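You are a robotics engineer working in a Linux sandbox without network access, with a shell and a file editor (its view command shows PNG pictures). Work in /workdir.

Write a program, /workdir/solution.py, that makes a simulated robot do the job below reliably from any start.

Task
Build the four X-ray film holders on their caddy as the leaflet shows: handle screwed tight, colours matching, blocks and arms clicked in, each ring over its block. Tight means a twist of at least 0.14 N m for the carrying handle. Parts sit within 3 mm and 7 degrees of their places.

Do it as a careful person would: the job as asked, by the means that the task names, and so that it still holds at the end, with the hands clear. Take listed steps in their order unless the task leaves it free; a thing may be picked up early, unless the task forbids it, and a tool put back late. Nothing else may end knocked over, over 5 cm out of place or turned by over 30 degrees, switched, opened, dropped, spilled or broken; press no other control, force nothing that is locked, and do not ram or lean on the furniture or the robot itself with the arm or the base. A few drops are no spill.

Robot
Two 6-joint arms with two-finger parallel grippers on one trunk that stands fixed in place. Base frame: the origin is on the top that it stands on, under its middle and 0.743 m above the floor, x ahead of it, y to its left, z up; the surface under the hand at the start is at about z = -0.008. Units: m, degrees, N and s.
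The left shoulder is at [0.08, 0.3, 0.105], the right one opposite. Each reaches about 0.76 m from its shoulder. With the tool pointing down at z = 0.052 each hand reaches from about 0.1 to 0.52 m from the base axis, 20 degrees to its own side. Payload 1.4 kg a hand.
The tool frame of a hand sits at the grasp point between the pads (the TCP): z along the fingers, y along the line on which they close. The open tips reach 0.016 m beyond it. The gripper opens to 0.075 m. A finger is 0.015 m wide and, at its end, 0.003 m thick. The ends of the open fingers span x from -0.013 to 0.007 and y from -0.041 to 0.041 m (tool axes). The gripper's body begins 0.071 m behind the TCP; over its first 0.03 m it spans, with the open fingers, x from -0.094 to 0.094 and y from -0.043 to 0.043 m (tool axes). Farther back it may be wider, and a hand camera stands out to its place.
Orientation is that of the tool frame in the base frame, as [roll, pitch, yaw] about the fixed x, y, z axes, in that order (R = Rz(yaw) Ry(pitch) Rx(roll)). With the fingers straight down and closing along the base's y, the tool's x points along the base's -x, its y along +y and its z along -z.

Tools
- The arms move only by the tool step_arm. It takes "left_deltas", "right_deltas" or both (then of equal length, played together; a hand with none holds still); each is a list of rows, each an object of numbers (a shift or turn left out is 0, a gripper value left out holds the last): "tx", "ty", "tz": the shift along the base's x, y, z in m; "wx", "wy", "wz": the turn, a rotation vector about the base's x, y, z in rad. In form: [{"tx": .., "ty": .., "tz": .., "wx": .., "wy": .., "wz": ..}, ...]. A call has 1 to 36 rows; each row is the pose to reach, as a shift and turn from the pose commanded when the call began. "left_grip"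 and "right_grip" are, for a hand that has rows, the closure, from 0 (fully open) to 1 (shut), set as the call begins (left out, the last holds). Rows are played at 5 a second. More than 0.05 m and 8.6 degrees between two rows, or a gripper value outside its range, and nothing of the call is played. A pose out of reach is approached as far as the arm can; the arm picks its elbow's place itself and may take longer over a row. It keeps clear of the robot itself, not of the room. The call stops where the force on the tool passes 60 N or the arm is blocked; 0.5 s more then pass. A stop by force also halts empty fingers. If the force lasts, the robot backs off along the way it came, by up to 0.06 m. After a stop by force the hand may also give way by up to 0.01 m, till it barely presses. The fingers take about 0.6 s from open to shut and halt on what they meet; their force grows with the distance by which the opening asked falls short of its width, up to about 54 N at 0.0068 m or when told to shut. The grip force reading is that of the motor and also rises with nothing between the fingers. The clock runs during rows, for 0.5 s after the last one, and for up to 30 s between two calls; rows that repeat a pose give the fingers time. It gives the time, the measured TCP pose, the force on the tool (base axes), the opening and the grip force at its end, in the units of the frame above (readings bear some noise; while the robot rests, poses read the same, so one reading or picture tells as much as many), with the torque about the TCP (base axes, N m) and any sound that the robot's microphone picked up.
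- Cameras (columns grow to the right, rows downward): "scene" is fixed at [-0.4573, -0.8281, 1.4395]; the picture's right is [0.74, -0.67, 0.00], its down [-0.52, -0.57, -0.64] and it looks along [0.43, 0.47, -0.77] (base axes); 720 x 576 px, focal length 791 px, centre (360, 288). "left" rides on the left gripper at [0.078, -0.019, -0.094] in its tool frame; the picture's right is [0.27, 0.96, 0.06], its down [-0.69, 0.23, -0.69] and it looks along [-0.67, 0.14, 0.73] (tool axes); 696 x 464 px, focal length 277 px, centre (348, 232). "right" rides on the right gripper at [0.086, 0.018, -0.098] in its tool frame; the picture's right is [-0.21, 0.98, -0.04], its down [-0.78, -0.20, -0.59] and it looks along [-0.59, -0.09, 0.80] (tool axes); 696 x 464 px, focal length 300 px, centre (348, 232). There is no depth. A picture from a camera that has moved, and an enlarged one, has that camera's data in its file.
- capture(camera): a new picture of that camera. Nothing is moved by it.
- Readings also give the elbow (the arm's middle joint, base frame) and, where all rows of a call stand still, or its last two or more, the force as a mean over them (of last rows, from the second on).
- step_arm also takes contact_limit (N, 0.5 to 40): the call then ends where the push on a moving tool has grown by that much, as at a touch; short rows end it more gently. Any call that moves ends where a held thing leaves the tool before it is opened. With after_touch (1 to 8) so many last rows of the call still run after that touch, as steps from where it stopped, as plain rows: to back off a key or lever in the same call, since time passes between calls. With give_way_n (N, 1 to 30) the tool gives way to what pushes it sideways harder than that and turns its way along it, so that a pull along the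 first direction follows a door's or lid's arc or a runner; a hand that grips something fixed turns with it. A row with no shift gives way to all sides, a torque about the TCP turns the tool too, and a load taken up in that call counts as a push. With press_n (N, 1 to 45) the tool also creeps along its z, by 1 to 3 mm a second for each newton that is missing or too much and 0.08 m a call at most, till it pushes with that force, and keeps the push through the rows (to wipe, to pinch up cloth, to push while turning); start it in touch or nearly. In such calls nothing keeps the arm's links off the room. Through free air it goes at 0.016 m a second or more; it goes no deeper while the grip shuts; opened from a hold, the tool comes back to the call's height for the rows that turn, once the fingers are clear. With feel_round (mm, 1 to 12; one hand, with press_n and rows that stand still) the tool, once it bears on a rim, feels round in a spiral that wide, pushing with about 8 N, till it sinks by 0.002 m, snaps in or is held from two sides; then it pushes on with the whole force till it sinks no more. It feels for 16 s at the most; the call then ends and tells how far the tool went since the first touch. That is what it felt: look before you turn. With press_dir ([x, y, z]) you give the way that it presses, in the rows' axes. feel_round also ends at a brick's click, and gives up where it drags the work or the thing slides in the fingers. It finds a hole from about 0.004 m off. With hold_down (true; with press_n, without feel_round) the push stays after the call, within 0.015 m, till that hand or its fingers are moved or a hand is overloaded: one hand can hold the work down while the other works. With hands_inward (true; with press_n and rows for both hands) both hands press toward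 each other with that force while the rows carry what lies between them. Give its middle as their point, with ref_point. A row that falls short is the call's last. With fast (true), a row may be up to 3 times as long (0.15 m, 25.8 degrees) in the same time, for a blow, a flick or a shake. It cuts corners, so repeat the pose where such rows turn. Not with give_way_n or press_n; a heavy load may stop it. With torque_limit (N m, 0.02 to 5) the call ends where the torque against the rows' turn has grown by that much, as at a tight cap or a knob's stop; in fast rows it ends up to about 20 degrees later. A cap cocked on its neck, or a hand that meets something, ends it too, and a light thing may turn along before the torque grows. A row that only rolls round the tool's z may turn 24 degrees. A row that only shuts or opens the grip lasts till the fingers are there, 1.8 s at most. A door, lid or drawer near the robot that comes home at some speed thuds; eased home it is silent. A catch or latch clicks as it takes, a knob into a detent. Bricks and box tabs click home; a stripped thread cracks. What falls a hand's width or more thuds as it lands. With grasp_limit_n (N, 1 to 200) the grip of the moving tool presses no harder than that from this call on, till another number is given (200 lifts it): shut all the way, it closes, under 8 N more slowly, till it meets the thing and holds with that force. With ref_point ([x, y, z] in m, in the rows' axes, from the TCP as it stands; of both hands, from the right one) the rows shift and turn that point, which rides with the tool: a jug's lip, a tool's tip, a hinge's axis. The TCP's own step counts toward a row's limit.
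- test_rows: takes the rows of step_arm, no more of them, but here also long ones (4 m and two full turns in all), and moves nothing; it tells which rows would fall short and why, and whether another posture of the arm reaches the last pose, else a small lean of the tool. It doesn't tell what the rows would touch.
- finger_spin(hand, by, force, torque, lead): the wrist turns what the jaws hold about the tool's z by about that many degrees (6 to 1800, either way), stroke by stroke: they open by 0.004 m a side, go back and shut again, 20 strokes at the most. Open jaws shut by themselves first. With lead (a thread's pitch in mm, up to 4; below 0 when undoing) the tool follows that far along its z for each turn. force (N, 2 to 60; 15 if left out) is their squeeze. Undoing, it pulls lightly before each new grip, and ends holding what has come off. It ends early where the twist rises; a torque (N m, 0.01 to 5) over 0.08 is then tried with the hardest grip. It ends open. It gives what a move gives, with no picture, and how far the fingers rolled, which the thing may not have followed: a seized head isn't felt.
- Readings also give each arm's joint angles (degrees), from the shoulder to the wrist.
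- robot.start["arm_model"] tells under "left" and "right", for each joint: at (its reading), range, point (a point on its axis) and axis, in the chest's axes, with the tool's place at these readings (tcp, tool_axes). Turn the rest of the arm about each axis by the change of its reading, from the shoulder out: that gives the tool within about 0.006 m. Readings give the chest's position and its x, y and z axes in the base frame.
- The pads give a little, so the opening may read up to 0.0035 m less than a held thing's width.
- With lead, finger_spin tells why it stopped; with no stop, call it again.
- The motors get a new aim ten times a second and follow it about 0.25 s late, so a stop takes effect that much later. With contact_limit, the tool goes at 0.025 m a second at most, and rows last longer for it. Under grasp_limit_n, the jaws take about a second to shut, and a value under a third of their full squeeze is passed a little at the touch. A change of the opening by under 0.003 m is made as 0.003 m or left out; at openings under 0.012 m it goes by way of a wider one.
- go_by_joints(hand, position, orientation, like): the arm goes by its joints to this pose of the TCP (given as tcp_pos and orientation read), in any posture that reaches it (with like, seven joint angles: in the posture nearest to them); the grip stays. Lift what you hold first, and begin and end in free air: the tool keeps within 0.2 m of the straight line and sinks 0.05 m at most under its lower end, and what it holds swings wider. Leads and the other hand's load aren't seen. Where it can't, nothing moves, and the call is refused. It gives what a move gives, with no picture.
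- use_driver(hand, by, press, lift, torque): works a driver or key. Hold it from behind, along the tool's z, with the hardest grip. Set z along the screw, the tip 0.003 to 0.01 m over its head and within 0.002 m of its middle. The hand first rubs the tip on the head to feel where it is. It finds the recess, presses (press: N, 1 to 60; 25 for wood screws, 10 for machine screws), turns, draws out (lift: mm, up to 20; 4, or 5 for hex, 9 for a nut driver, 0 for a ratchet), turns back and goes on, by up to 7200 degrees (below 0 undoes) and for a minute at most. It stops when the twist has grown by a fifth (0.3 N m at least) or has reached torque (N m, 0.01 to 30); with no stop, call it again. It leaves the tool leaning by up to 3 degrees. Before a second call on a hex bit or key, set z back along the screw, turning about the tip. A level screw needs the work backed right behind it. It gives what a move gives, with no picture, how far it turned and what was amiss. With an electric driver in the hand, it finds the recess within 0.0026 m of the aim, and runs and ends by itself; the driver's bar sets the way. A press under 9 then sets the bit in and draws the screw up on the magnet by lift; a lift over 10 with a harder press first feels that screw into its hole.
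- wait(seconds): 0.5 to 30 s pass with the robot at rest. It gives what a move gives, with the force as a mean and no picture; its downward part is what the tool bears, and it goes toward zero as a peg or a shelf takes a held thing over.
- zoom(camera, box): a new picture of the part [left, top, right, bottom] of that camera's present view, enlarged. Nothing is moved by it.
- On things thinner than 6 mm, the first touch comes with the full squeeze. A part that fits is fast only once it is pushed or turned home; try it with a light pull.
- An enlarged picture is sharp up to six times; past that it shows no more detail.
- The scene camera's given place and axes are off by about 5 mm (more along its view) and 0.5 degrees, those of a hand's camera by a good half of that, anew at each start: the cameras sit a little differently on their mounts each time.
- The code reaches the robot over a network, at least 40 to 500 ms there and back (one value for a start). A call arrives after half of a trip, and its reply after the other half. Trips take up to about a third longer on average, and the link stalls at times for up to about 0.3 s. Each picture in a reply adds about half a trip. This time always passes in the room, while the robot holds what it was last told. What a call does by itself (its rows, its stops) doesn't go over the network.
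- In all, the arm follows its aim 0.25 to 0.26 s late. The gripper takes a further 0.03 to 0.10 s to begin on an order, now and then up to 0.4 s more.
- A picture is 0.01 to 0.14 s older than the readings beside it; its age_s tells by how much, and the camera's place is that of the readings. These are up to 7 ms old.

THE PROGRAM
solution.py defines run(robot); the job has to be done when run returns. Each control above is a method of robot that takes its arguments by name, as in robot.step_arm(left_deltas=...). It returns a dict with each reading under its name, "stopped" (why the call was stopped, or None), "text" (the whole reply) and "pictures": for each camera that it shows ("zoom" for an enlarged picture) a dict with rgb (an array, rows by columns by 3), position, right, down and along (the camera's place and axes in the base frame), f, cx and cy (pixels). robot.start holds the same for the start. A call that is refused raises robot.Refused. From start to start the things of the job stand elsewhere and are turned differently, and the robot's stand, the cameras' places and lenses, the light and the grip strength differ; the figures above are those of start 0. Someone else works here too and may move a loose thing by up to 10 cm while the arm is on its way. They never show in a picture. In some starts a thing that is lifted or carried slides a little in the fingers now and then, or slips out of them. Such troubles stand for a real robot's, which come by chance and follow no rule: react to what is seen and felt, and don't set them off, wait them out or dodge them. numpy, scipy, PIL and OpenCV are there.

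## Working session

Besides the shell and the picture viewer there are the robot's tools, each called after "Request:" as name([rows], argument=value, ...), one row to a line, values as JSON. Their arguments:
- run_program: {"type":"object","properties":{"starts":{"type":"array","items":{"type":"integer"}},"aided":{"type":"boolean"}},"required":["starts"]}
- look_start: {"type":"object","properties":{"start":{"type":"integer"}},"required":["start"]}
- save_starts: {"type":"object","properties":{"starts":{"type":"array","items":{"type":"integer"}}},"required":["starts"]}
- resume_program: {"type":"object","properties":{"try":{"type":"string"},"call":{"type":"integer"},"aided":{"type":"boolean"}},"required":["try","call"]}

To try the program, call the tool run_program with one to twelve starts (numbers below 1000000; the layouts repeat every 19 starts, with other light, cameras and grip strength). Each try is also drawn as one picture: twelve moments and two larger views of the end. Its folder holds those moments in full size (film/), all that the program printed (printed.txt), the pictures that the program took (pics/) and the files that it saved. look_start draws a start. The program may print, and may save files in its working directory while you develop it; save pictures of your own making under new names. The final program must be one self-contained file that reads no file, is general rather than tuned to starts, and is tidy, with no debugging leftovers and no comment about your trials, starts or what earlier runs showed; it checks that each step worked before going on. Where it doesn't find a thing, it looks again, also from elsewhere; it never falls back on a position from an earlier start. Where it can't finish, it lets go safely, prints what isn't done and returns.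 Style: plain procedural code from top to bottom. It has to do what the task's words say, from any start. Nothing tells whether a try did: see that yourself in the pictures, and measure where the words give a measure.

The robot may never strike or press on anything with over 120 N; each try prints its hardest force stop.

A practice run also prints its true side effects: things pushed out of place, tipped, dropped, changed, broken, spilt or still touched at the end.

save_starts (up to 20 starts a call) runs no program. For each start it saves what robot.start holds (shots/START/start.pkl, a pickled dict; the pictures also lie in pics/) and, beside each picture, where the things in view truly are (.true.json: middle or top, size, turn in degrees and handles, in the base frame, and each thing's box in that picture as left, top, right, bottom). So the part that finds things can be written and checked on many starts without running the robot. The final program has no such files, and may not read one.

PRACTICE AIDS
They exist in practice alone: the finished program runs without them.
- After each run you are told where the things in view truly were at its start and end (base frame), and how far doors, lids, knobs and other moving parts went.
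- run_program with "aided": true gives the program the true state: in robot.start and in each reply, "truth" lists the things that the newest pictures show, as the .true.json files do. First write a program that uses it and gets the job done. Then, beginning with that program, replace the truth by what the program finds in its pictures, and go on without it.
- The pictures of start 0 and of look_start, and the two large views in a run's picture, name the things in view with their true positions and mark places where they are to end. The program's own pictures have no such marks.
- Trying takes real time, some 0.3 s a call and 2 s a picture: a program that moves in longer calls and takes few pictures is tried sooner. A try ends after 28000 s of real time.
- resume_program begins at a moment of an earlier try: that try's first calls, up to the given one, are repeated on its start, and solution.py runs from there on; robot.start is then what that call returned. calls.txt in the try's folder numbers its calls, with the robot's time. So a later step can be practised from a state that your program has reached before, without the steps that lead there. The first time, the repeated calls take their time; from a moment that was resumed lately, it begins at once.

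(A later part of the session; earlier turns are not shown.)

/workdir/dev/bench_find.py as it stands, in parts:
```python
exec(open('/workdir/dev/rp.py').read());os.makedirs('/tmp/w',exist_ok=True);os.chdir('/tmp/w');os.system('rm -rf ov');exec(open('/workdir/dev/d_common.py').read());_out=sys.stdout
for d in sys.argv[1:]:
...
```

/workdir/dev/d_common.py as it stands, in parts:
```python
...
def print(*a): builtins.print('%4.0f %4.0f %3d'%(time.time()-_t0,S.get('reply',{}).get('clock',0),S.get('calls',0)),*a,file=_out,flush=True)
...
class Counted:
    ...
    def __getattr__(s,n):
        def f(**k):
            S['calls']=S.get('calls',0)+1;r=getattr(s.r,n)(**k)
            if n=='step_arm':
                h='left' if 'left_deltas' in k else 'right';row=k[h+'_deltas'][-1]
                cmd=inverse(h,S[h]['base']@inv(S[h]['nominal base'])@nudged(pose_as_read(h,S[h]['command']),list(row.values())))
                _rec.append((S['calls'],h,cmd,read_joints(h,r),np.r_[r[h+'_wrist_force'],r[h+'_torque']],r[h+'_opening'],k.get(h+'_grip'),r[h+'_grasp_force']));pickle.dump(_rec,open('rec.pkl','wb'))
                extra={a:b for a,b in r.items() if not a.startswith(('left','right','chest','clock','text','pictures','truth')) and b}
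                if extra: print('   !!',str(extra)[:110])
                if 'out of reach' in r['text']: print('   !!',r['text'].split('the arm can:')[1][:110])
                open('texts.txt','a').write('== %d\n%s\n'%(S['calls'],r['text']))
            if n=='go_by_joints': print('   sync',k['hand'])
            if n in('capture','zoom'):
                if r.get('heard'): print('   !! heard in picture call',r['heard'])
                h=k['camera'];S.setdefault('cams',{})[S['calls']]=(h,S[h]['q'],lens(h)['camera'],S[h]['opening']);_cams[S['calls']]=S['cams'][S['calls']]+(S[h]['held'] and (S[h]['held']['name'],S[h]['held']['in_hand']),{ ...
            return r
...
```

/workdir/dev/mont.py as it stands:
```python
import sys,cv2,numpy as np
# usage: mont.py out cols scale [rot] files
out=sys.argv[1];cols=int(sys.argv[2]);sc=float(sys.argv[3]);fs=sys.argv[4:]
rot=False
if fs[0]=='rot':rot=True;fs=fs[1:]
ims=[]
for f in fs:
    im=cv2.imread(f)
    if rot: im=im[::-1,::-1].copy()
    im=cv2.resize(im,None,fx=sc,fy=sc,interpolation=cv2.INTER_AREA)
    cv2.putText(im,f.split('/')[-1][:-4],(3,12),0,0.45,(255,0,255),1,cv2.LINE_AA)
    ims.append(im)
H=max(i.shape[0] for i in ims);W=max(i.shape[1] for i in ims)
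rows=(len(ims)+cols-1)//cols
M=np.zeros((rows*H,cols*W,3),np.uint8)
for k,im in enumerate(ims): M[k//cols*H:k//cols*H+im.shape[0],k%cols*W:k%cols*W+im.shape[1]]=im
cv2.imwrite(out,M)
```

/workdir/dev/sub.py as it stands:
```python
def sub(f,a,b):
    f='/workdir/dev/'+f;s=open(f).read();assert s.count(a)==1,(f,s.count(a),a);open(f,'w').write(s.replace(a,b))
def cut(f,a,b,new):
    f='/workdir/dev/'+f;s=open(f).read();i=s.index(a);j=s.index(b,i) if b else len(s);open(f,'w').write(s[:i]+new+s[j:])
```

```bash
cd /workdir/dev; python3 - <<'EOF'
from sub import *
sub('d_common.py',"'pictures','truth')) and b}","'pictures','truth','stops so')) and b}")
sub('d_common.py',"if extra: print('   !!',str(extra)[:110])","for a,b in extra.items(): print('   !!',str({a:b})[:110])")
EOF
sed -i "s/| grep -v \"{'heard': 'snap'}\"/| grep -v -E \"\\\\{'heard': 'snap'|\\\\{'stops so\"/" sb; cat > lg <<'EOF'
#!/bin/sh
# lg RUN [from to] : compact log ; with range: full detail
f=/workdir/runs/$1/log.txt
if [ -n "$2" ]; then grep -v "{'stops so" $f | cut -c6-200 | tr -s ' ' | awk -v a=$2 -v b=$3 '$2>=a && $2<=b' | sed -E 's/^ *[0-9]+ //' ; else cut -c6-170 $f | grep -v -E ' (line|work|hand|down|seen|fit|cal|push|shut|miss|low|stand|put|stroke|twist|in) [\[0-9]' | grep -v -E "heard': 'snap|stops so" | tr -s ' '; fi
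EOF
grep -A12 '^== 173' ../runs/028_start1/texts.txt | cut -c1-300 | grep -i -E 'heard|snap|stopp|blocked'; ./lg 028_start1 168 176; echo; ./lg 028_start2 140 172;  echo; ./lg 028_start6 116 143
```

```text
168 in [-0.37 0.2 1.45 0.48 0.01 -0.12] [-1.0, -1.8, 5.9]
169 push 12 [-0.94 -1.61 -1.73 -0.72 0.15 -0.16] [0.0, -0.3, 11.6]
170 push 22 [-3.48 -5.2 -7.81 -1.71 0.94 -0.32] [1.1, 0.6, 18.7]
171 push 30 [-3.6 -6.61 -9.56 -2.19 1.11 -0.49] [0.4, -0.1, 26.8]
172 push 37 [ -3.22 -7.81 -10.53 -2.54 1.03 -0.59] [-0.6, 0.5, 34.0]
173 !! {'stopped': 'stopped in row 7 (right hand): the arm was blocked; the commanded pose is now the measured one', 
174 sync right

140 stroke 24 24 1380 0.05 [-3.1, 2.2, 3.2] 0.0269
145 stroke 24 24 1560 0.12 [-5.3, 2.5, 1.1] 0.0269
150 !! {'stopped': 'stopped in row 3 (left hand): the torque grew by the amount asked; the commanded pose is now the 
151 sync left
151 stroke 0 24 1560 -0.04 [0.3, -0.5, 1.0] 0.0269
152 twist 2.0 0.09 0.3320000000000001 [-0.04 -0.17 -0.39 0.12 0.12 -1.42]
153 twist 4.0 0.18 0.3320000000000001 [-0.27 -0.33 -0.49 0.16 0.26 -2.99]
154 twist 6.5 0.19 0.3320000000000001 [-0.42 0.15 -0.64 0.07 0.23 -5.83]
155 twist 9.0 0.2 0.3320000000000001 [-0.35 -0.1 -0.71 0.06 0.31 -8.05]
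156 SETBACK the handle did not get tight
159 fit ['handle'] 0.84 0.00 [360.77 134.83 20.78] up [ 0. -0. 1.]
161 fit ['handle'] 0.84 0.00 [363.73 136.55 17.41] up [ 0. -0. 1.]
163 fit ['handle'] 0.87 0.00 [361.43 136.32 19.44] up [0. 0. 1.]
163 seen [-2.75 -0.56 0.78 0.12 -0.22 4.93] open 36.8 36.8
164 line [0.09 0.34 1.67] [-0.56 0.22 0.65 -0.53 0.62 0.52] [ 1.13 0.41 -4.56 4.14 -1.71 -1.67]
165 down [-0.56 -0.02 -3.53 0.02 0. 0. ]
166 shut [-0.67 -0. -3.42 0.04 -0.02 0.01] open 26.2 27.8
168 !! {'stopped': 'stopped in row 3 (left hand): the torque grew by the amount asked; the commanded pose is now the 
169 sync left
169 stroke 1 16 7 -0.03 [-0.1, -0.8, 0.6] 0.0267
170 twist 2.0 0.19 0.3520000000000001 [-0.37 0.14 -0.61 0.02 0.04 -1.11]
171 twist 4.0 0.19 0.3520000000000001 [ 0.08 0.89 -0.9 -0.01 0.07 -2.94]
172 twist 6.5 0.53 0.3520000000000001 [ 0.12 1.12 -0.96 -0.03 0.07 -4.08]
172 tight 7 0.1 0.53

116 stroke 30 30 1237 0.13 [-3.7, 2.2, -0.1] 0.0256
121 !! {'stopped': 'stopped in row 3 (left hand): the torque grew by the amount asked; the commanded pose is now the 
122 sync left
122 stroke 1 30 1245 -0.04 [-0.1, 0.3, -0.8] 0.0256
123 twist 2.0 0.13 0.3420000000000001 [ 0.08 0.1 -0.71 0.07 0.04 -1.25]
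124 twist 4.0 0.17 0.3420000000000001 [ 0.12 0.28 -1.03 -0. 0.06 -3.06]
125 twist 6.5 0.16 0.3420000000000001 [-0.51 -0.21 -0.95 0.02 0.02 -5.42]
126 twist 9.0 0.24 0.3420000000000001 [-0.19 0.18 -1.08 -0.04 -0.06 -7.76]
127 SETBACK the handle did not get tight
130 fit ['handle'] 0.82 0.00 [331.99 65.73 16.69] up [-0.01 -0. 1. ]
132 fit ['handle'] 0.74 0.00 [332.09 66.47 14.79] up [-0.01 -0. 1. ]
134 fit ['handle'] 0.77 0.00 [330.97 66.1 17.99] up [ 0.01 -0. 1. ]
134 fit ['handle'] 0.78 0.00 [334.21 66.79 17.58] up [ 0.03 -0. 1. ]
134 seen [-1.58 -0.06 1.72 0.06 -1.86 6.79] open 35.6 35.7
135 line [-0.65 -0.34 1.68] [-0.32 0.23 0.69 -0.66 0.48 0.76] [ 1.14 0.23 -4.34 4.1 -1.71 -1.65]
136 down [-0.88 -1.21 0.62 -0.37 -0.22 0.15]
137 shut [-0.88 -0.81 0.54 -0.2 -0.22 0.03] open 25.4 26.7
139 !! {'stopped': 'stopped in row 3 (left hand): the torque grew by the amount asked; the commanded pose is now the 
140 sync left
140 stroke 1 19 7 0.05 [0.6, -0.5, -1.9] 0.0254
141 twist 2.0 0.23 0.3520000000000001 [-0.46 -0.05 -1.13 -0.01 0.18 -1.31]
142 twist 4.0 0.31 0.3520000000000001 [-0.5 -0.14 -1.31 0.08 0.17 -2.49]
143 twist 6.5 0.65 0.3520000000000001 [-1.6 0.82 -1.29 -0.03 0.16 -3.71]
143 tight 7 0.1 0.65
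```

```bash
cd /workdir/dev; sed -n '/^== 173/,/^== 175/p' ../runs/028_start1/texts.txt | grep -i -E 'heard|snap|click|stopp' | cut -c1-200; ./lg 028_start6 222 266; ./rec 028_start6 248 260
```

```text
heard: snap
stopped in row 7 (right hand): the arm was blocked; the commanded pose is now the measured one
222 push 30 [ -4.29 -4.62 -13.82 -1.81 1.01 0.25] [0.1, 0.6, 27.1]
223 !! {'heard': 'snap'}
223 push 37 [ -5.24 -4.66 -16.67 -2.13 1.08 0.46] [-0.8, -0.1, 34.4]
227 blue block
227 plan left w40 lean -28>+39 tbl(24,-19,t0) [0.8 6.7|0.7 0.0]
231 fit ['blue block'] 0.00 0.00 [166.64 338.05 14.36] up [ 0.01 -0.56 -0.83]
231 fit ['blue block'] 0.95 0.52 [159.97 342.47 9.8 ] up [-0.3 -0.95 0.14]
231 seen [-15.94 9.29 -10.81 -39.33 -73.89 -20.64] open 47.3 47.1
231 SETBACK the blue block lies otherwise than it did
233 fit ['blue block'] 0.97 0.00 [159.87 342.54 10.67] up [-0.29 -0.95 0.13]
235 fit ['blue block'] 0.74 0.00 [160.91 343.3 10.57] up [-0.28 -0.95 0.12]
235 sweep left [167.2 285.79 7.03] [ 0. 85. 0.] [-0.27 0.5 -0.82]
237 line [-0.6 -0.62 -0.37] [-0.22 0.4 0.45 -0.47 0.63 -0.09] [ 1.14 -2.55 -2.41 4.95 -1.68 1.74]
244 fit ['blue block'] 0.17 0.00 [152.05 400.56 11.66] up [-0.29 -0.96 0.02]
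247 fit ['blue block'] 1.00 0.40 [139.01 395.74 6.83] up [ 0.01 -0.99 -0.11]
247 plan left w13 lean -21>+50 tbl(24,-10,t25) [0.1 3.3|0.1 0.0]
249 fit ['blue block'] 0.95 0.00 [138.48 395.35 6.05] up [ 0.03 -0.99 -0.13]
249 seen [-0.57 -0.47 -1.23 0.23 1.55 -0.31] open 21.0 21.4
250 line [-0.09 0.15 -0.4 ] [-0.64 0.17 0.62 -0.46 0.6 -0.56] [ 1.1 -2.76 -2.66 5.42 -1.7 1.7 ]
251 down [ 0.31 -0.25 2.75 -0.01 -0.01 0.02]
252 down [ 0.15 -0.26 2.49 0.31 0.08 -0.07]
253 down [ 0.17 0.67 2.42 0.5 0.08 -0.05]
254 !! {'stopped': 'stopped in row 1 (left hand): the force on the tool passed its limit at 60 N (the readings are fr
255 sync left
255 shut [-1.38 0.02 2.58 0.7 0.56 -0.36] open 11.8 12.4
258 hand [1.98 0.64 0.93 0.4 0.49 0.93] 0.98 0.98 2
259 line [-0.58 1.25 1.49] [-0.51 0.75 0.2 -0.42 0.69 0.63] [ 1.15 -2.12 -2.1 4.21 -1.74 -1.66]
260 put [-1.84 0.16 1.66 -0.29 0.05 0.07]
263 plan left w20 lean -7>-7 SEAT [0.0 0.2|0.0 0.0]
266 fit ['blue block'] 0.17 0.00 [ 243.72 -107.25 1.43] up [-0.01 -0.04 1. ]
266 fit ['blue block'] 1.00 0.64 [238.5 -99.74 3.08] up [ 0.01 -0. 1. ]
266 seen [-7.75 7.4 2.3 -0.39 0.58 -0.23] open 27.7 28.0
266 SETBACK the blue block lies otherwise than it did
266 plan left w20 lean -14>-15 SEAT [1.1 0.1|0.0 0.0]
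248 [ 0.1 -0.3 1.6 -0.01 0.06 0.06] 0.021 0.1
250 [-0.8 1.2 2.2 -0.09 0.08 -0.01] 0.021 0.0
251 [-0.1 1. 4.5 -0.06 -0.04 -0.02] 0.0209 0.0
252 [ 0. -0.1 6.2 -0.07 0.05 -0.02] 0.0209 0.1
253 [ 3.4 -2.6 9.8 -0.07 -0.08 -0.05] 0.0208 0.1
254 [-0.7 0.3 0.5 0. -0.02 0. ] 0.0119 54.9
256 [ 1.1 -0.1 -2.1 -0.04 -0.07 -0.02] 0.0118 51.7
257 [ 1.1 -1.1 2.2 0.07 0.01 0.03] 0.0118 51.9
259 [1.1 0.9 1.6 0.08 0.09 0. ] 0.0118 51.6
260 [ 0.2 0.4 2.4 0.05 0.08 -0.06] 0.0118 51.7
```

```bash
cd /workdir/dev; ./lg 028_start7 1 125 | grep -v -E "cal|fit \['(red|blue|green|yellow)"; ./rec 028_start7 92 106
```

```text
4 sync left
6 sync right
25 fit ['handle'] 0.38 0.00 [208.39 104.67 -4.45] up [-0. 0.01 1. ]
42 fit ['handle'] 0.45 0.00 [199.6 140.41 -8.06] up [-0.12 0.23 0.97]
56 fit ['handle'] 0.94 0.00 [389.03 150.38 -1.35] up [-0. -0. 1.]
58 fit ['handle'] 0.93 0.00 [386.59 150.41 1.25] up [ 0.02 -0.01 1. ]
60 fit ['handle'] 0.86 0.00 [387.48 150.21 -0.28] up [0. 0. 1.]
85 missing []
85 handle
85 plan left w28 lean +23>+23 SEAT [0.0 1.0|0.0 1.0]
87 fit ['handle'] 0.93 0.00 [389.6 151.43 -1.46] up [ 0.01 -0. 1. ]
87 seen [ 2.22 2.82 -0.27 -0.79 0.07 1.87] open 36.0 36.2
88 line [-0.48 -0.59 0.95] [-0.39 0.2 0.54 -0.44 0.65 0.55] [ 1.11 0.17 -4.3 4.14 -1.7 -1.69]
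89 down [-0.85 -0.32 -0.67 -0.14 -0.01 -0.03]
90 shut [-1.05 -0.34 -0.68 -0.03 0. -0.1 ] open 26.0 27.2
94 hand [ 7.04 -3.01 2.12 1.06 8.71 -3.63] 0.84 0.84 60
94 work [-0.95 0.24 0.05 -0.01 0. 0. ] 0.99
95 line [-2.15 0.94 4.71] [-0.36 0.44 1.05 -1.38 0.63 0.35] [ 1.13 0.41 -4.64 4.22 -1.71 -1.67]
96 line [-1.26 -2.76 4.62] [-0.16 0.65 1.44 -1.49 0.83 0.25] [ 1.13 0.41 -4.64 4.22 -1.71 -1.67]
97 line [ 0.24 -1.57 4.93] [-0.16 1.24 1.13 -1.18 0.76 0.14] [ 1.13 0.41 -4.64 4.22 -1.71 -1.67]
98 line [-1.03 0.91 4.68] [-0.24 1.29 1.56 -1.93 0.83 0.12] [ 1.13 0.41 -4.64 4.22 -1.71 -1.67]
99 line [-0.42 1.76 4.49] [-0.29 1.25 1.93 -2.39 0.69 0.2 ] [ 1.13 0.41 -4.64 4.22 -1.71 -1.67]
101 work [ 0.93 1.28 -0.65 0.01 0.05 0.09] 0.98
101 miss [-1.36 0.48 19.87] [ 0.01 -0.11 -0. ]
103 sync left
103 SETBACK the left arm did not get where it was sent
104 there is no place to put the handle down
107 fit ['handle'] 0.29 0.00 [349.83 16.45 13.94] up [0.04 0.04 1. ]
109 fit ['handle'] 0.31 0.22 [347.89 23.8 65.08] up [-0.14 0.18 0.97]
113 fit ['handle'] 0.63 0.00 [259.05 37.99 -0.8 ] up [ 0.07 -0.01 1. ]
115 fit ['handle'] 0.45 0.00 [254.95 39.38 3.94] up [ 0.1 -0.01 1. ]
119 fit ['handle'] 0.79 0.51 [506.12 -33.91 -0.12] up [0. 0.98 0.2 ]
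122 fit ['handle'] 0.38 0.28 [501.73 -36.79 -4.53] up [-0.1 0.99 0.1 ]
92 [-3.3 4.8 -3.4 -0.05 0.02 -0.08] 0.0257 54.3
95 [ 3.5 -3.7 7.3 0.07 0.11 0.03] 0.0257 53.7
96 [ 0.7 -2.5 7.2 0.03 0.22 0.01] 0.0257 54.4
97 [ 0.6 -1.7 7.5 0.06 0.21 0.01] 0.0257 53.9
98 [ 0.7 -1.4 7.3 0.04 0.2 0.04] 0.0257 53.9
99 [-0.6 -1.3 6.7 0.09 0.17 0.02] 0.0257 54.1
102 [-0.8 -0.3 9. 0.08 0.25 -0.02] 0.0257 54.0
104 [-2.9 3.6 -4.2 -0.03 -0.08 -0.01] 0.0257 54.2
105 [-0.2 -0.8 0.3 0. 0. 0. ] 0.0347 0.2
106 [-6.9 6. -6.2 0.03 -0.06 -0.03] 0.0347 0.1
```

```bash
cd /workdir/dev; cat show; ls ../runs/028_start7/ov | head -30 | tr '\n' ' '; ./show 3 0.9 028_start7 87 93 94r 100 101r 119
```

```text
#!/bin/sh
# show cols scale RUN calls...
c=$1;s=$2;shift;shift; python3 /workdir/dev/mont.py /tmp/m.png $c $s $(/workdir/dev/pic "$@")
0008.jpg 0028.jpg 0029.jpg 0030.jpg 0031.jpg 0032.jpg 0033.jpg 0036.jpg 0037.jpg 0038.jpg 0046.jpg 0047.jpg 0048.jpg 0051.jpg 0052.jpg 0058.jpg 0060.jpg 0072.jpg 0087.jpg 0093.jpg 0100.jpg 0107.jpg 0109.jpg 0111.jpg 0115.jpg 0117.jpg 0122.jpg 0124.jpg 0128.jpg 0130.jpg 
```

View /tmp/m.png

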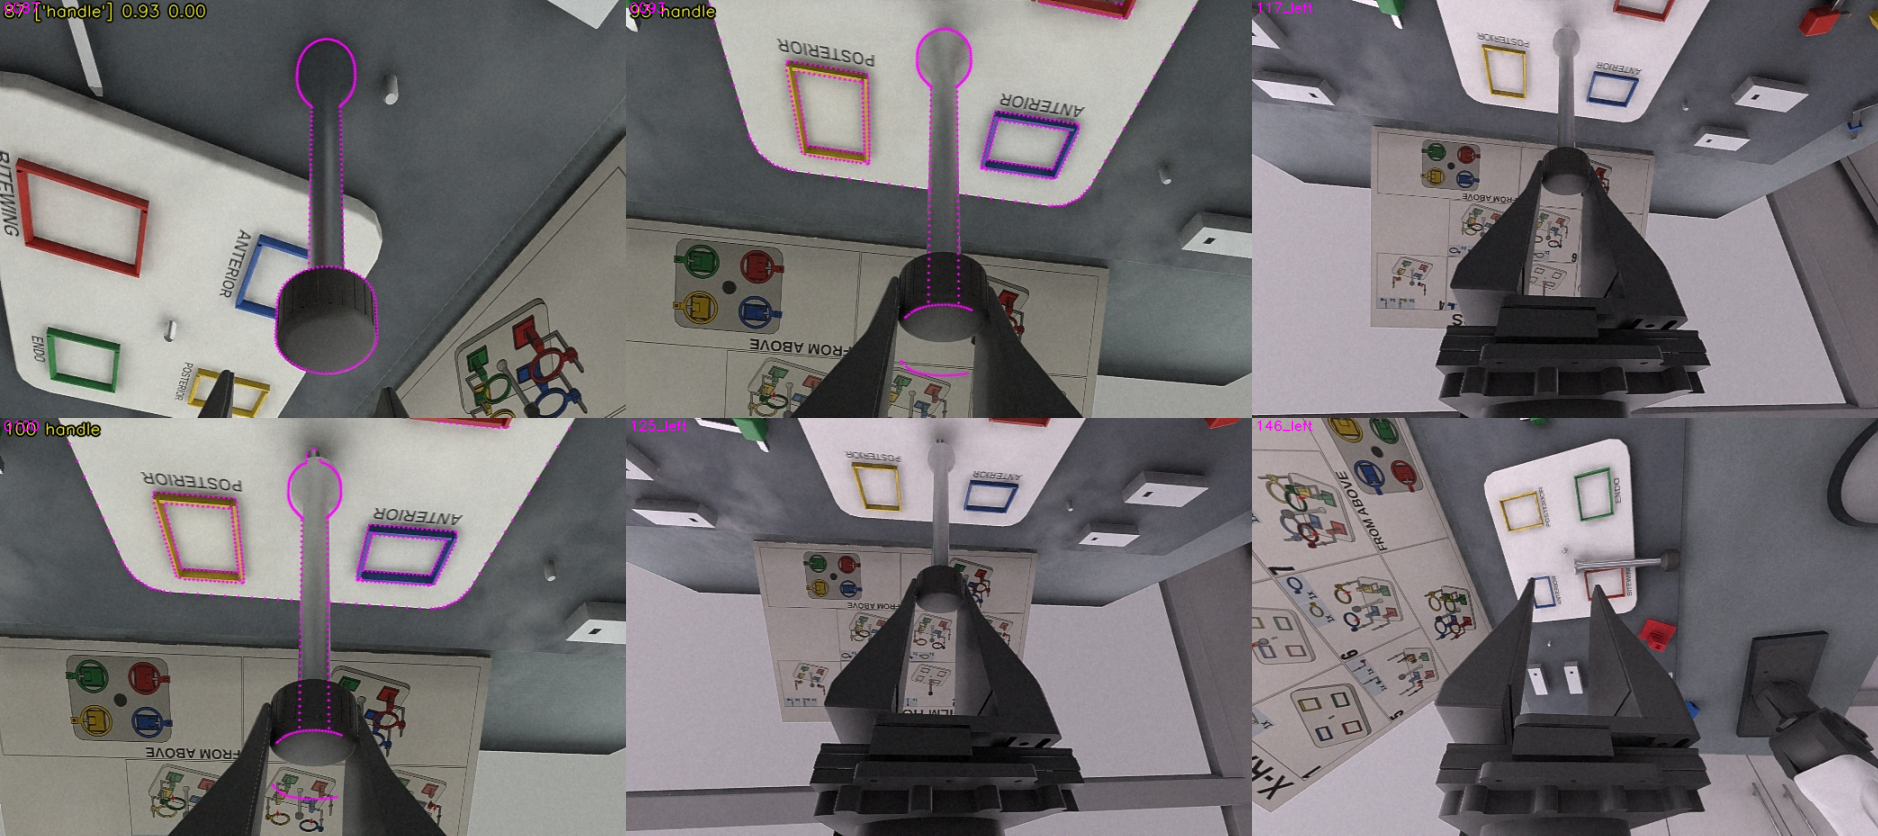

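```bash
cd /workdir/dev; ./lg 028_start8 622 672; ./rec 028_start8 645 661; ./lg 028_start8 306 316;./lg 028_start8 345 353;  ./lg 028_start1 667 690; ./lg 028_start6 634 640
```

```text
622 fit ['blue ring'] 0.99 0.00 [389.21 234.59 97.02] up [ 0.05 -0. 1. ]
622 seat [-0.1 0.72 -0.09 2.93 0.22 1.28]
622 green ring
622 plan left w14 lean +37>+38 SEAT [0.8 0.9|0.4 0.2]
624 fit ['green ring'] 0.00 0.00 [ 199.24 -256.45 -2.99] up [ 0. -0.01 1. ]
624 fit ['green ring'] 0.13 0.00 [ 207.46 -267.21 11.9 ] up [ 0.12 -0.45 0.88]
624 SETBACK the green ring is not where it was
628 fit ['green ring'] 0.92 0.00 [ 200.95 -258.95 6.17] up [ 0. -0. 1.]
630 fit ['green ring'] 0.93 0.00 [ 200.86 -259.13 6.56] up [0.01 0. 1. ]
630 plan left w14 lean +45>+45 SEAT [1.9 0.9|0.4 0.2]
633 fit ['green ring'] 0.96 0.00 [ 199.48 -257.39 -2.34] up [ 0. -0.01 1. ]
633 seen [-1.37 1.45 -6.7 0.78 -0.13 -0.91] open 22.0 22.3
634 line [0.55 0.86 3.07] [-0.48 0.73 0.33 -0.52 0.38 0.44] [ 1.15 -1.13 -2.28 3.42 -1.73 -1.66]
635 down [-0.01 0.73 1.15 -0.32 -0.12 0.1 ]
636 down [-0.47 1.37 -0.14 -0.29 -0.12 0.08]
637 shut [-0.45 1.19 -0.95 -0.5 -0.23 0.09] open 12.2 13.3
642 hand [ 0.71 1.29 3.81 -2.35 0.16 1.89] 0.59 0.59 60
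642 work [-1.02 0.62 -1.63 0.06 0.05 -0.1 ] 0.89
643 line [-0.73 0.3 -4.63] [-0.53 -0.59 0.55 -0.72 0.89 0.43] [ 1.17 0.15 -4.24 4.04 -1.73 -1.62]
644 line [ 0.38 -0.56 0.21] [-0.53 -0.29 0.4 -0.32 0.83 0.47] [ 1.17 0.15 -4.24 4.04 -1.73 -1.62]
646 hand [-0.72 0.15 1.17 -0.49 0.05 -1.17] 0.58 0.58 60
646 work [-0.07 -0.7 -1.59 0.04 0.07 -0.15] 0.91
646 miss [ 2.03 0.19 47.32] [-0.8 -0.05 1.37]
647 line [-1.17 -0.11 0.45] [-0.11 -0.49 0.7 -0.95 0.26 0.76] [ 1.17 0.15 -4.24 4.04 -1.73 -1.62]
648 line [ 0.1 0.9 -0.81] [-0.54 -0.4 0.56 -0.88 0.9 0.66] [ 1.17 0.15 -4.24 4.04 -1.73 -1.62]
649 line [-0.54 0.29 -0.44] [-0.35 -0.39 0.51 -0.89 0.71 0.57] [ 1.17 0.15 -4.24 4.04 -1.73 -1.62]
651 hand [-0.87 0.18 1.72 0.57 -0.44 -0.03] 0.61 0.61 60
651 work [-0.29 0.24 -1.48 0.02 0.06 -0.01] 0.91
651 miss [ 1.63 0.22 46.34] [-0.26 -0.37 -0.48]
652 line [1.09 1.14 2.84] [-0.69 0.17 0.42 -0.64 0.84 0.49] [ 1.17 0.19 -4.27 4.04 -1.73 -1.62]
653 line [-0.12 -0.29 1.26] [-0.52 0.33 0.25 -0.36 0.74 0.21] [ 1.17 0.19 -4.27 4.04 -1.73 -1.62]
655 hand [ 1.19 -0.35 -2.22 -0.23 0.64 -0.59] 0.58 0.58 60
655 work [ 0.61 -0.07 -1.51 0.05 0.05 0.05] 0.95
655 miss [-3.23 -0.52 49.54] [-0.45 0.39 0.2 ]
656 in [ 0.72 -1.81 41.35 -1.07 -1.65 0.23] [-0.6, -2.2, 8.8]
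657 low [ 4.9 -6.55 34.88 -3.63 -6.21 0.1 ] [-10.2, 4.4, 21.1]
661 fit ['green ring'] 0.03 0.00 [307.86 35.62 96.64] up [ 0.02 -0. 1. ]
661 fit ['green ring'] 0.14 0.13 [579.29 246.05 10.65] up [-0.56 0.83 -0.07]
661 SETBACK the green ring is not where it was
663 fit ['green ring'] 0.05 0.00 [300.89 24.11 100.25] up [-0.05 0. 1. ]
666 fit ['green ring'] 0.11 0.00 [475.74 28.11 15.16] up [-0.49 0.85 0.21]
667 fit ['green ring'] 0.70 0.60 [379.64 40.09 31.26] up [-0.51 0.86 0.02]
647 [ 1.1 -1. 1.3 -0.02 0.11 0. ] 0.0119 51.8
648 [ 1.8 -2. 2.4 -0.04 0.06 0.01] 0.0119 52.0
649 [ 1.1 -1.3 2.1 -0.01 0.04 -0.01] 0.0119 51.9
652 [ 0.9 -2. 2.7 0.01 0.07 -0.03] 0.0119 52.3
653 [ 1.1 -2.1 2.7 0. 0.08 0. ] 0.0119 52.3
656 [-0.6 -2.2 8.8 0.1 0.09 0.02] 0.0119 52.0
657 [-10.2 4.4 21.1 0.26 0.16 0.13] 0.0119 52.1
658 [-3.1 2.6 3.8 0.18 0.11 0.02] 0.0119 51.9
659 [-1.8 0.5 1.4 0.15 -0.04 0.01] 0.022 0.9
660 [-2.3 1.2 -3.3 -0.11 -0.05 0.06] 0.022 0.0
306 down [ 0.84 -1.47 3.3 -0.42 -0.47 -0.11]
307 down [ 0.93 -1.66 2.99 -0.41 -0.47 -0.02]
308 shut [ 0.15 -0.39 2.77 -0.41 -0.07 0.03] open 9.6 10.6
313 hand [-1.74 -0.4 1.93 -2.24 1.82 -1.97] 0.91 0.91 2
313 stand [-1.33 1.8 0.29 0.01 0. 0.01] 0.20
313 SETBACK there is no room for the hand at the yellow arm
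316 hand [ 0.47 0.09 -0.83 2.03 -1.5 1.07] 0.97 0.97 2
345 low [ 0.64 -0.6 1.29 0.35 -0.13 -0.14] [2.0, -0.8, 7.9]
348 plan left w11 lean +15>+15 SEAT [0.5 0.3|0.3 0.3]
351 SETBACK no clear way for the left arm
351 plan left w11 lean +37>+37 SEAT [1.1 0.4|0.5 0.3]
353 fit ['yellow arm'] 0.90 0.00 [432.97 344.21 20.08] up [-0.09 -0. 1. ]
353 seen [-0.39 -1.93 2.38 0.19 1.09 1.64] open 19.4 19.6
667 fit ['green ring'] 0.99 0.00 [ 301.46 -107.86 88.41] up [0.05 0. 1. ]
667 seat [-0.09 -0.08 1.06 -2.67 0.32 -0.08]
667 red ring
667 plan right w14 lean -16>-22 tbl(23,-16,t0) [0.5 3.4|0.5 0.2]
669 fit ['red ring'] 0.66 0.00 [ 121.64 -403.35 -12.86] up [-0.14 -0.04 0.99]
669 fit ['red ring'] 0.67 0.26 [ 121.75 -403.35 -13.2 ] up [-0.14 -0.04 0.99]
669 seen [-0.18 -0.71 -5.82 -0.81 -2.12 0.72] open 22.0 21.8
670 line [-0.76 0.08 -0.21] [-0.44 0.23 0.5 -0.5 -0.33 0.19] [ 1.17 -2.48 -2.69 5.18 1.72 -1.63]
671 down [-0.76 -0.09 3.87 -0.27 0.18 -0.29]
672 down [-0.39 -0.62 3.51 -0.36 0.05 -0.33]
673 down [-0.28 -0.48 3.25 -0.44 0.51 -0.34]
674 shut [ 0.17 -4.33 2.65 -1.57 0.49 0.04] open 12.2 12.8
678 hand [ -5.9 3.12 2.98 -0.55 -15.99 0.65] 0.16 0.32 60
678 SETBACK the red ring is not seen in the fingers
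681 hand [-1.99 1.45 -0.43 0.85 -5.68 0.79] 0.13 0.27 60
681 the red ring is not seen in the fingers
685 fit ['red ring'] 0.93 0.00 [ 104.26 -166.12 -9.28] up [-0. 0. 1.]
687 fit ['red ring'] 0.96 0.00 [ 104.16 -166.11 -8.95] up [ 0. -0. 1.]
687 plan left w14 lean +38>+38 tbl(14,10,t0) [1.0 3.5|1.0 0.2]
690 fit ['red ring'] 0.98 0.00 [ 104.36 -164.04 -9.75] up [-0. -0. 1.]
690 seen [ 0.14 2.06 0.55 0.06 -0.16 0.14] open 22.0 21.8
638 hand [-0.07 0.5 1.73 -0.68 1.23 0.43] 0.96 0.96 2
638 work [-1.19 -0.44 0.24 -0.01 0.02 0.14] 0.56
638 SETBACK the caddy is not where it was
```

```bash
cd /workdir/dev; python3 mont.py /tmp/m.png 3 0.9 $(./pic 028_start8 624 641 654 667) $(./pic 028_start1 669 677r) $(./pic 028_start6 637r 638r) $(./pic 028_start8 312)
```

```text
Traceback (most recent call last):
  File "/workdir/dev/./pic", line 10, in <module>
    print(o if os.path.exists(o) and not c.endswith('r') else m[n])
                                                              ~^^^
KeyError: 677
```

View /tmp/m.png

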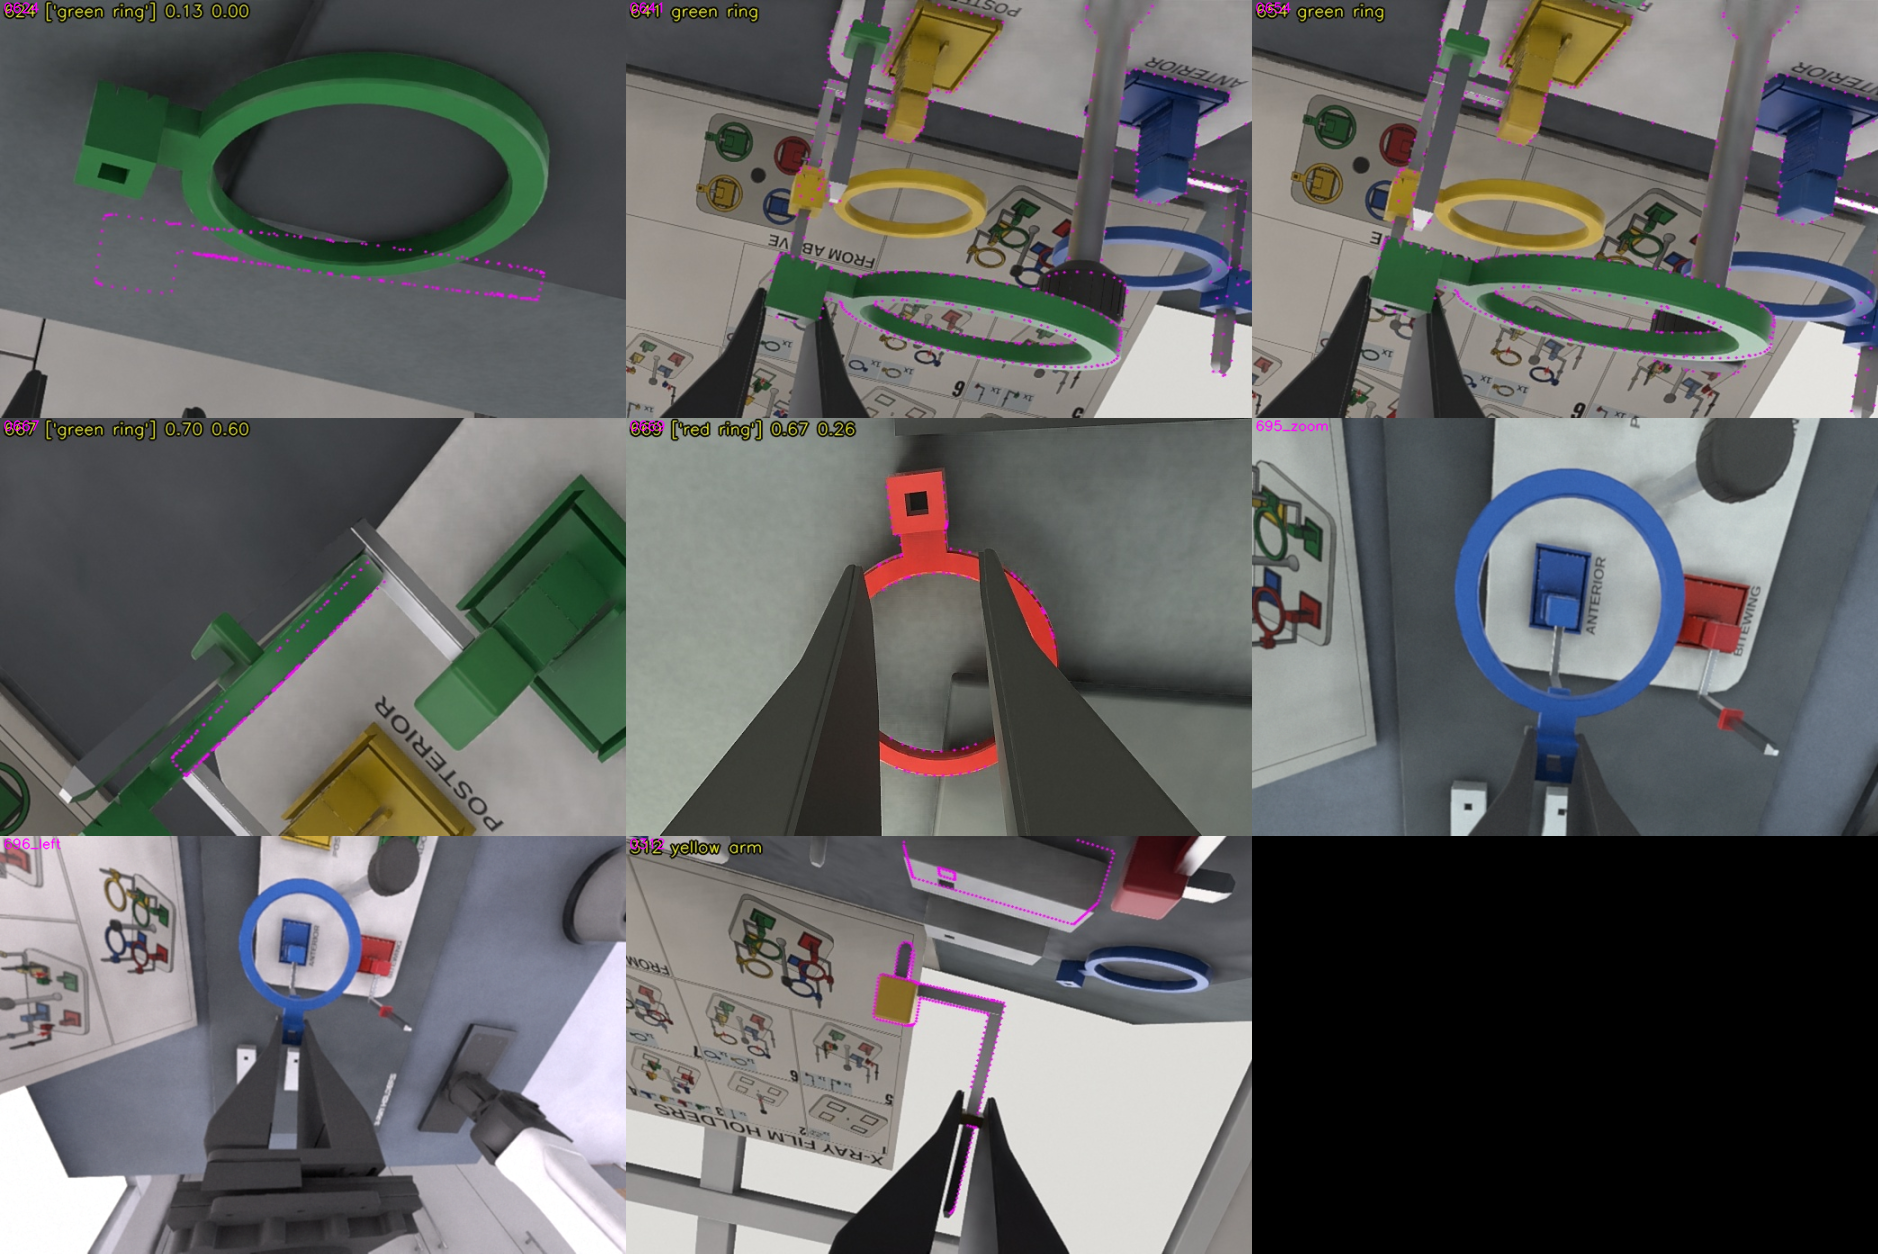

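```bash
cd /workdir/dev; cat > stats.py <<'EOF'
import re,glob,sys,collections,numpy as np
D=collections.defaultdict(list);low=[]
for f in sorted(sum((glob.glob('/workdir/runs/%s*/log.txt'%a) for a in sys.argv[1:]),[])):
    kind=None;L=open(f).read().split('\n');run=f.split('/')[-2]
    for i,l in enumerate(L):
        m=re.match(r' *\d+ +\d+ +(\d+) +(.*)',l)
        if not m: continue
        n,t=m.groups();v=[float(x) for x in re.findall(r'-?\d+\.\d*|-?\d+',t)]
        if re.fullmatch(r'handle|\w+ (block|arm|ring)',t): kind=t.split()[-1];name=t
        if t.startswith('plan'): to='stand' if 'stand' in t else ''
        if t.startswith('in ['): D['in '+kind+to].append(v[2])
        if t.startswith('low [') and ' low ' not in L[i+1]+L[i+2]: D['low '+kind+to].append(v[2])
        if t.startswith('hand ['):
            D['hand '+kind].append(v[7])
            if v[7]<.8: low.append('%s:%s:hand:%s:%.2f'%(run,n,name,v[7]))
        if t.startswith('work ['):
            D['work'].append(v[6])
            if v[6]<.72: low.append('%s:%s:work:%.2f'%(run,n,v[6]))
        if t.startswith('stand ['): D['stand'].append(v[6])
        if t.startswith('seen ['):
            D['seen z'].append(v[2]);s=re.search(r"\] (\d\.\d\d)",L[i-1])
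            if s:
                D['look '+kind].append(float(s[1]))
                if float(s[1])<.78: low.append('%s:%s:look:%s:%s'%(run,n,name,s[1]))
        if t.startswith('shut ['): D['shut z '+kind].append(v[2])
for k in sorted(D): v=np.sort(D[k]);print(k,len(v),v[:4],'med',np.median(v).round(2),v[-5:])
print(' | '.join(low))
EOF
python3 stats.py 022 023 024 028
```

```text
Traceback (most recent call last):
  File "/workdir/dev/stats.py", line 14, in <module>
    D['hand '+kind].append(v[7])
                           ~^^^
IndexError: list index out of range
```

```bash
cd /workdir/dev; sed -i "s/if t.startswith('hand \['):/if t.startswith('hand [') and len(v)>7:/" stats.py; python3 stats.py 022 023 024 028
```

```text
hand arm 196 [0.73 0.74 0.75 0.77] med 0.96 [1. 1. 1. 1. 1.]
hand block 73 [0.83 0.9  0.91 0.91] med 0.99 [1. 1. 1. 1. 1.]
hand handle 13 [0.84 0.94 0.95 0.96] med 0.97 [0.98 0.98 0.99 0.99 0.99]
hand ring 86 [0.27 0.32 0.58 0.58] med 0.96 [1. 1. 1. 1. 1.]
in arm 39 [-1.15 -1.01 -0.51 -0.13] med 0.86 [2.62 2.73 4.67 4.84 7.72]
in armstand 38 [-0.71 -0.6  -0.44 -0.42] med 0.78 [ 3.1   5.06  9.16 10.89 12.48]
in block 55 [-1.24  0.01  0.12  0.14] med 1.03 [ 3.36  4.95  7.44  9.7  12.16]
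in handle 15 [2.56 2.76 3.13 3.35] med 3.72 [ 4.11  4.15  4.33  4.72 11.03]
in ring 34 [24.57 24.95 24.99 25.49] med 27.92 [29.21 29.41 29.91 29.99 41.35]
look arm 95 [0.78 0.81 0.81 0.82] med 0.93 [0.99 0.99 1.   1.   1.  ]
look block 87 [0.56 0.63 0.67 0.72] med 0.99 [1. 1. 1. 1. 1.]
look handle 19 [0.66 0.78 0.81 0.81] med 0.88 [0.92 0.93 0.93 0.93 0.95]
look ring 42 [0.55 0.67 0.81 0.89] med 0.98 [1. 1. 1. 1. 1.]
low arm 7 [-1.44  0.04  1.31  1.41] med 1.41 [1.31 1.41 1.43 2.09 2.56]
low armstand 4 [-2.84 -0.59  0.1   1.29] med -0.24 [-2.84 -0.59  0.1   1.29]
low block 6 [1.02 1.13 1.4  1.44] med 1.42 [1.13 1.4  1.44 1.46 1.48]
low ring 34 [-0.34 -0.31 -0.07  0.02] med 0.55 [ 1.12  1.21  1.22  1.3  34.88]
seen z 243 [-10.81  -6.7   -5.82  -3.42] med 1.06 [4.37 4.51 4.59 4.91 6.79]
shut z arm 95 [-10.81  -7.49  -2.81  -2.41] med 0.53 [3.21 3.24 3.45 3.47 3.58]
shut z block 78 [-2.35 -2.22 -1.92 -1.76] med -0.29 [ 2.07  2.17  2.21  2.58 11.44]
shut z handle 18 [-3.42 -2.13 -2.12 -1.66] med -0.76 [-0.09  0.11  0.23  0.26  0.54]
shut z ring 42 [-1.39 -1.28 -0.95 -0.51] med 0.79 [1.73 1.98 2.1  2.14 2.65]
stand 97 [0. 0. 0. 0.] med 1.0 [1. 1. 1. 1. 1.]
work 413 [0.13 0.14 0.14 0.16] med 0.91 [0.99 0.99 0.99 0.99 1.  ]
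022_start1:178:look:green block:0.63 | 022_start1:215:look:green block:0.72 | 022_start17:92:work:0.14 | 024_start1:235:work:0.13 | 024_start1:283:work:0.14 | 024_start1:331:work:0.16 | 024_start1:380:work:0.21 | 024_start1:415:work:0.16 | 024_start17:522:work:0.71 | 024_start17:529:work:0.69 | 024_start17:648:hand:blue ring:0.74 | 024_start2:425:hand:blue arm:0.73 | 024_start2:429:hand:blue arm:0.77 | 024_start4:437:work:0.67 | 024_start4:442:work:0.71 | 024_start4:449:work:0.69 | 024_start4:454:work:0.71 | 024_start4:528:work:0.70 | 024_start4:615:hand:green ring:0.77 | 028_start0:191:look:red block:0.67 | 028_start0:399:work:0.70 | 028_start0:403:work:0.70 | 028_start0:551:hand:blue ring:0.79 | 028_start0:558:hand:blue ring:0.78 | 028_start0:602:work:0.70 | 028_start0:606:work:0.68 | 028_start1:574:look:yellow ring:0.55 | 028_start1:669:look:red ring:0.67 | 028_start1:678:hand:red ring:0.32 | 028_start1:681:hand:red ring:0.27 | 028_start2:387:hand:blue arm:0.74 | 028_start2:393:hand:blue arm:0.75 | 028_start6:320:look:blue block:0.56 | 028_start6:638:work:0.56 | 028_start8:89:look:handle:0.66 | 028_start8:642:hand:green ring:0.59 | 028_start8:646:hand:green ring:0.58 | 028_start8:651:hand:green ring:0.61 | 028_start8:655:hand:green ring:0.58
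```

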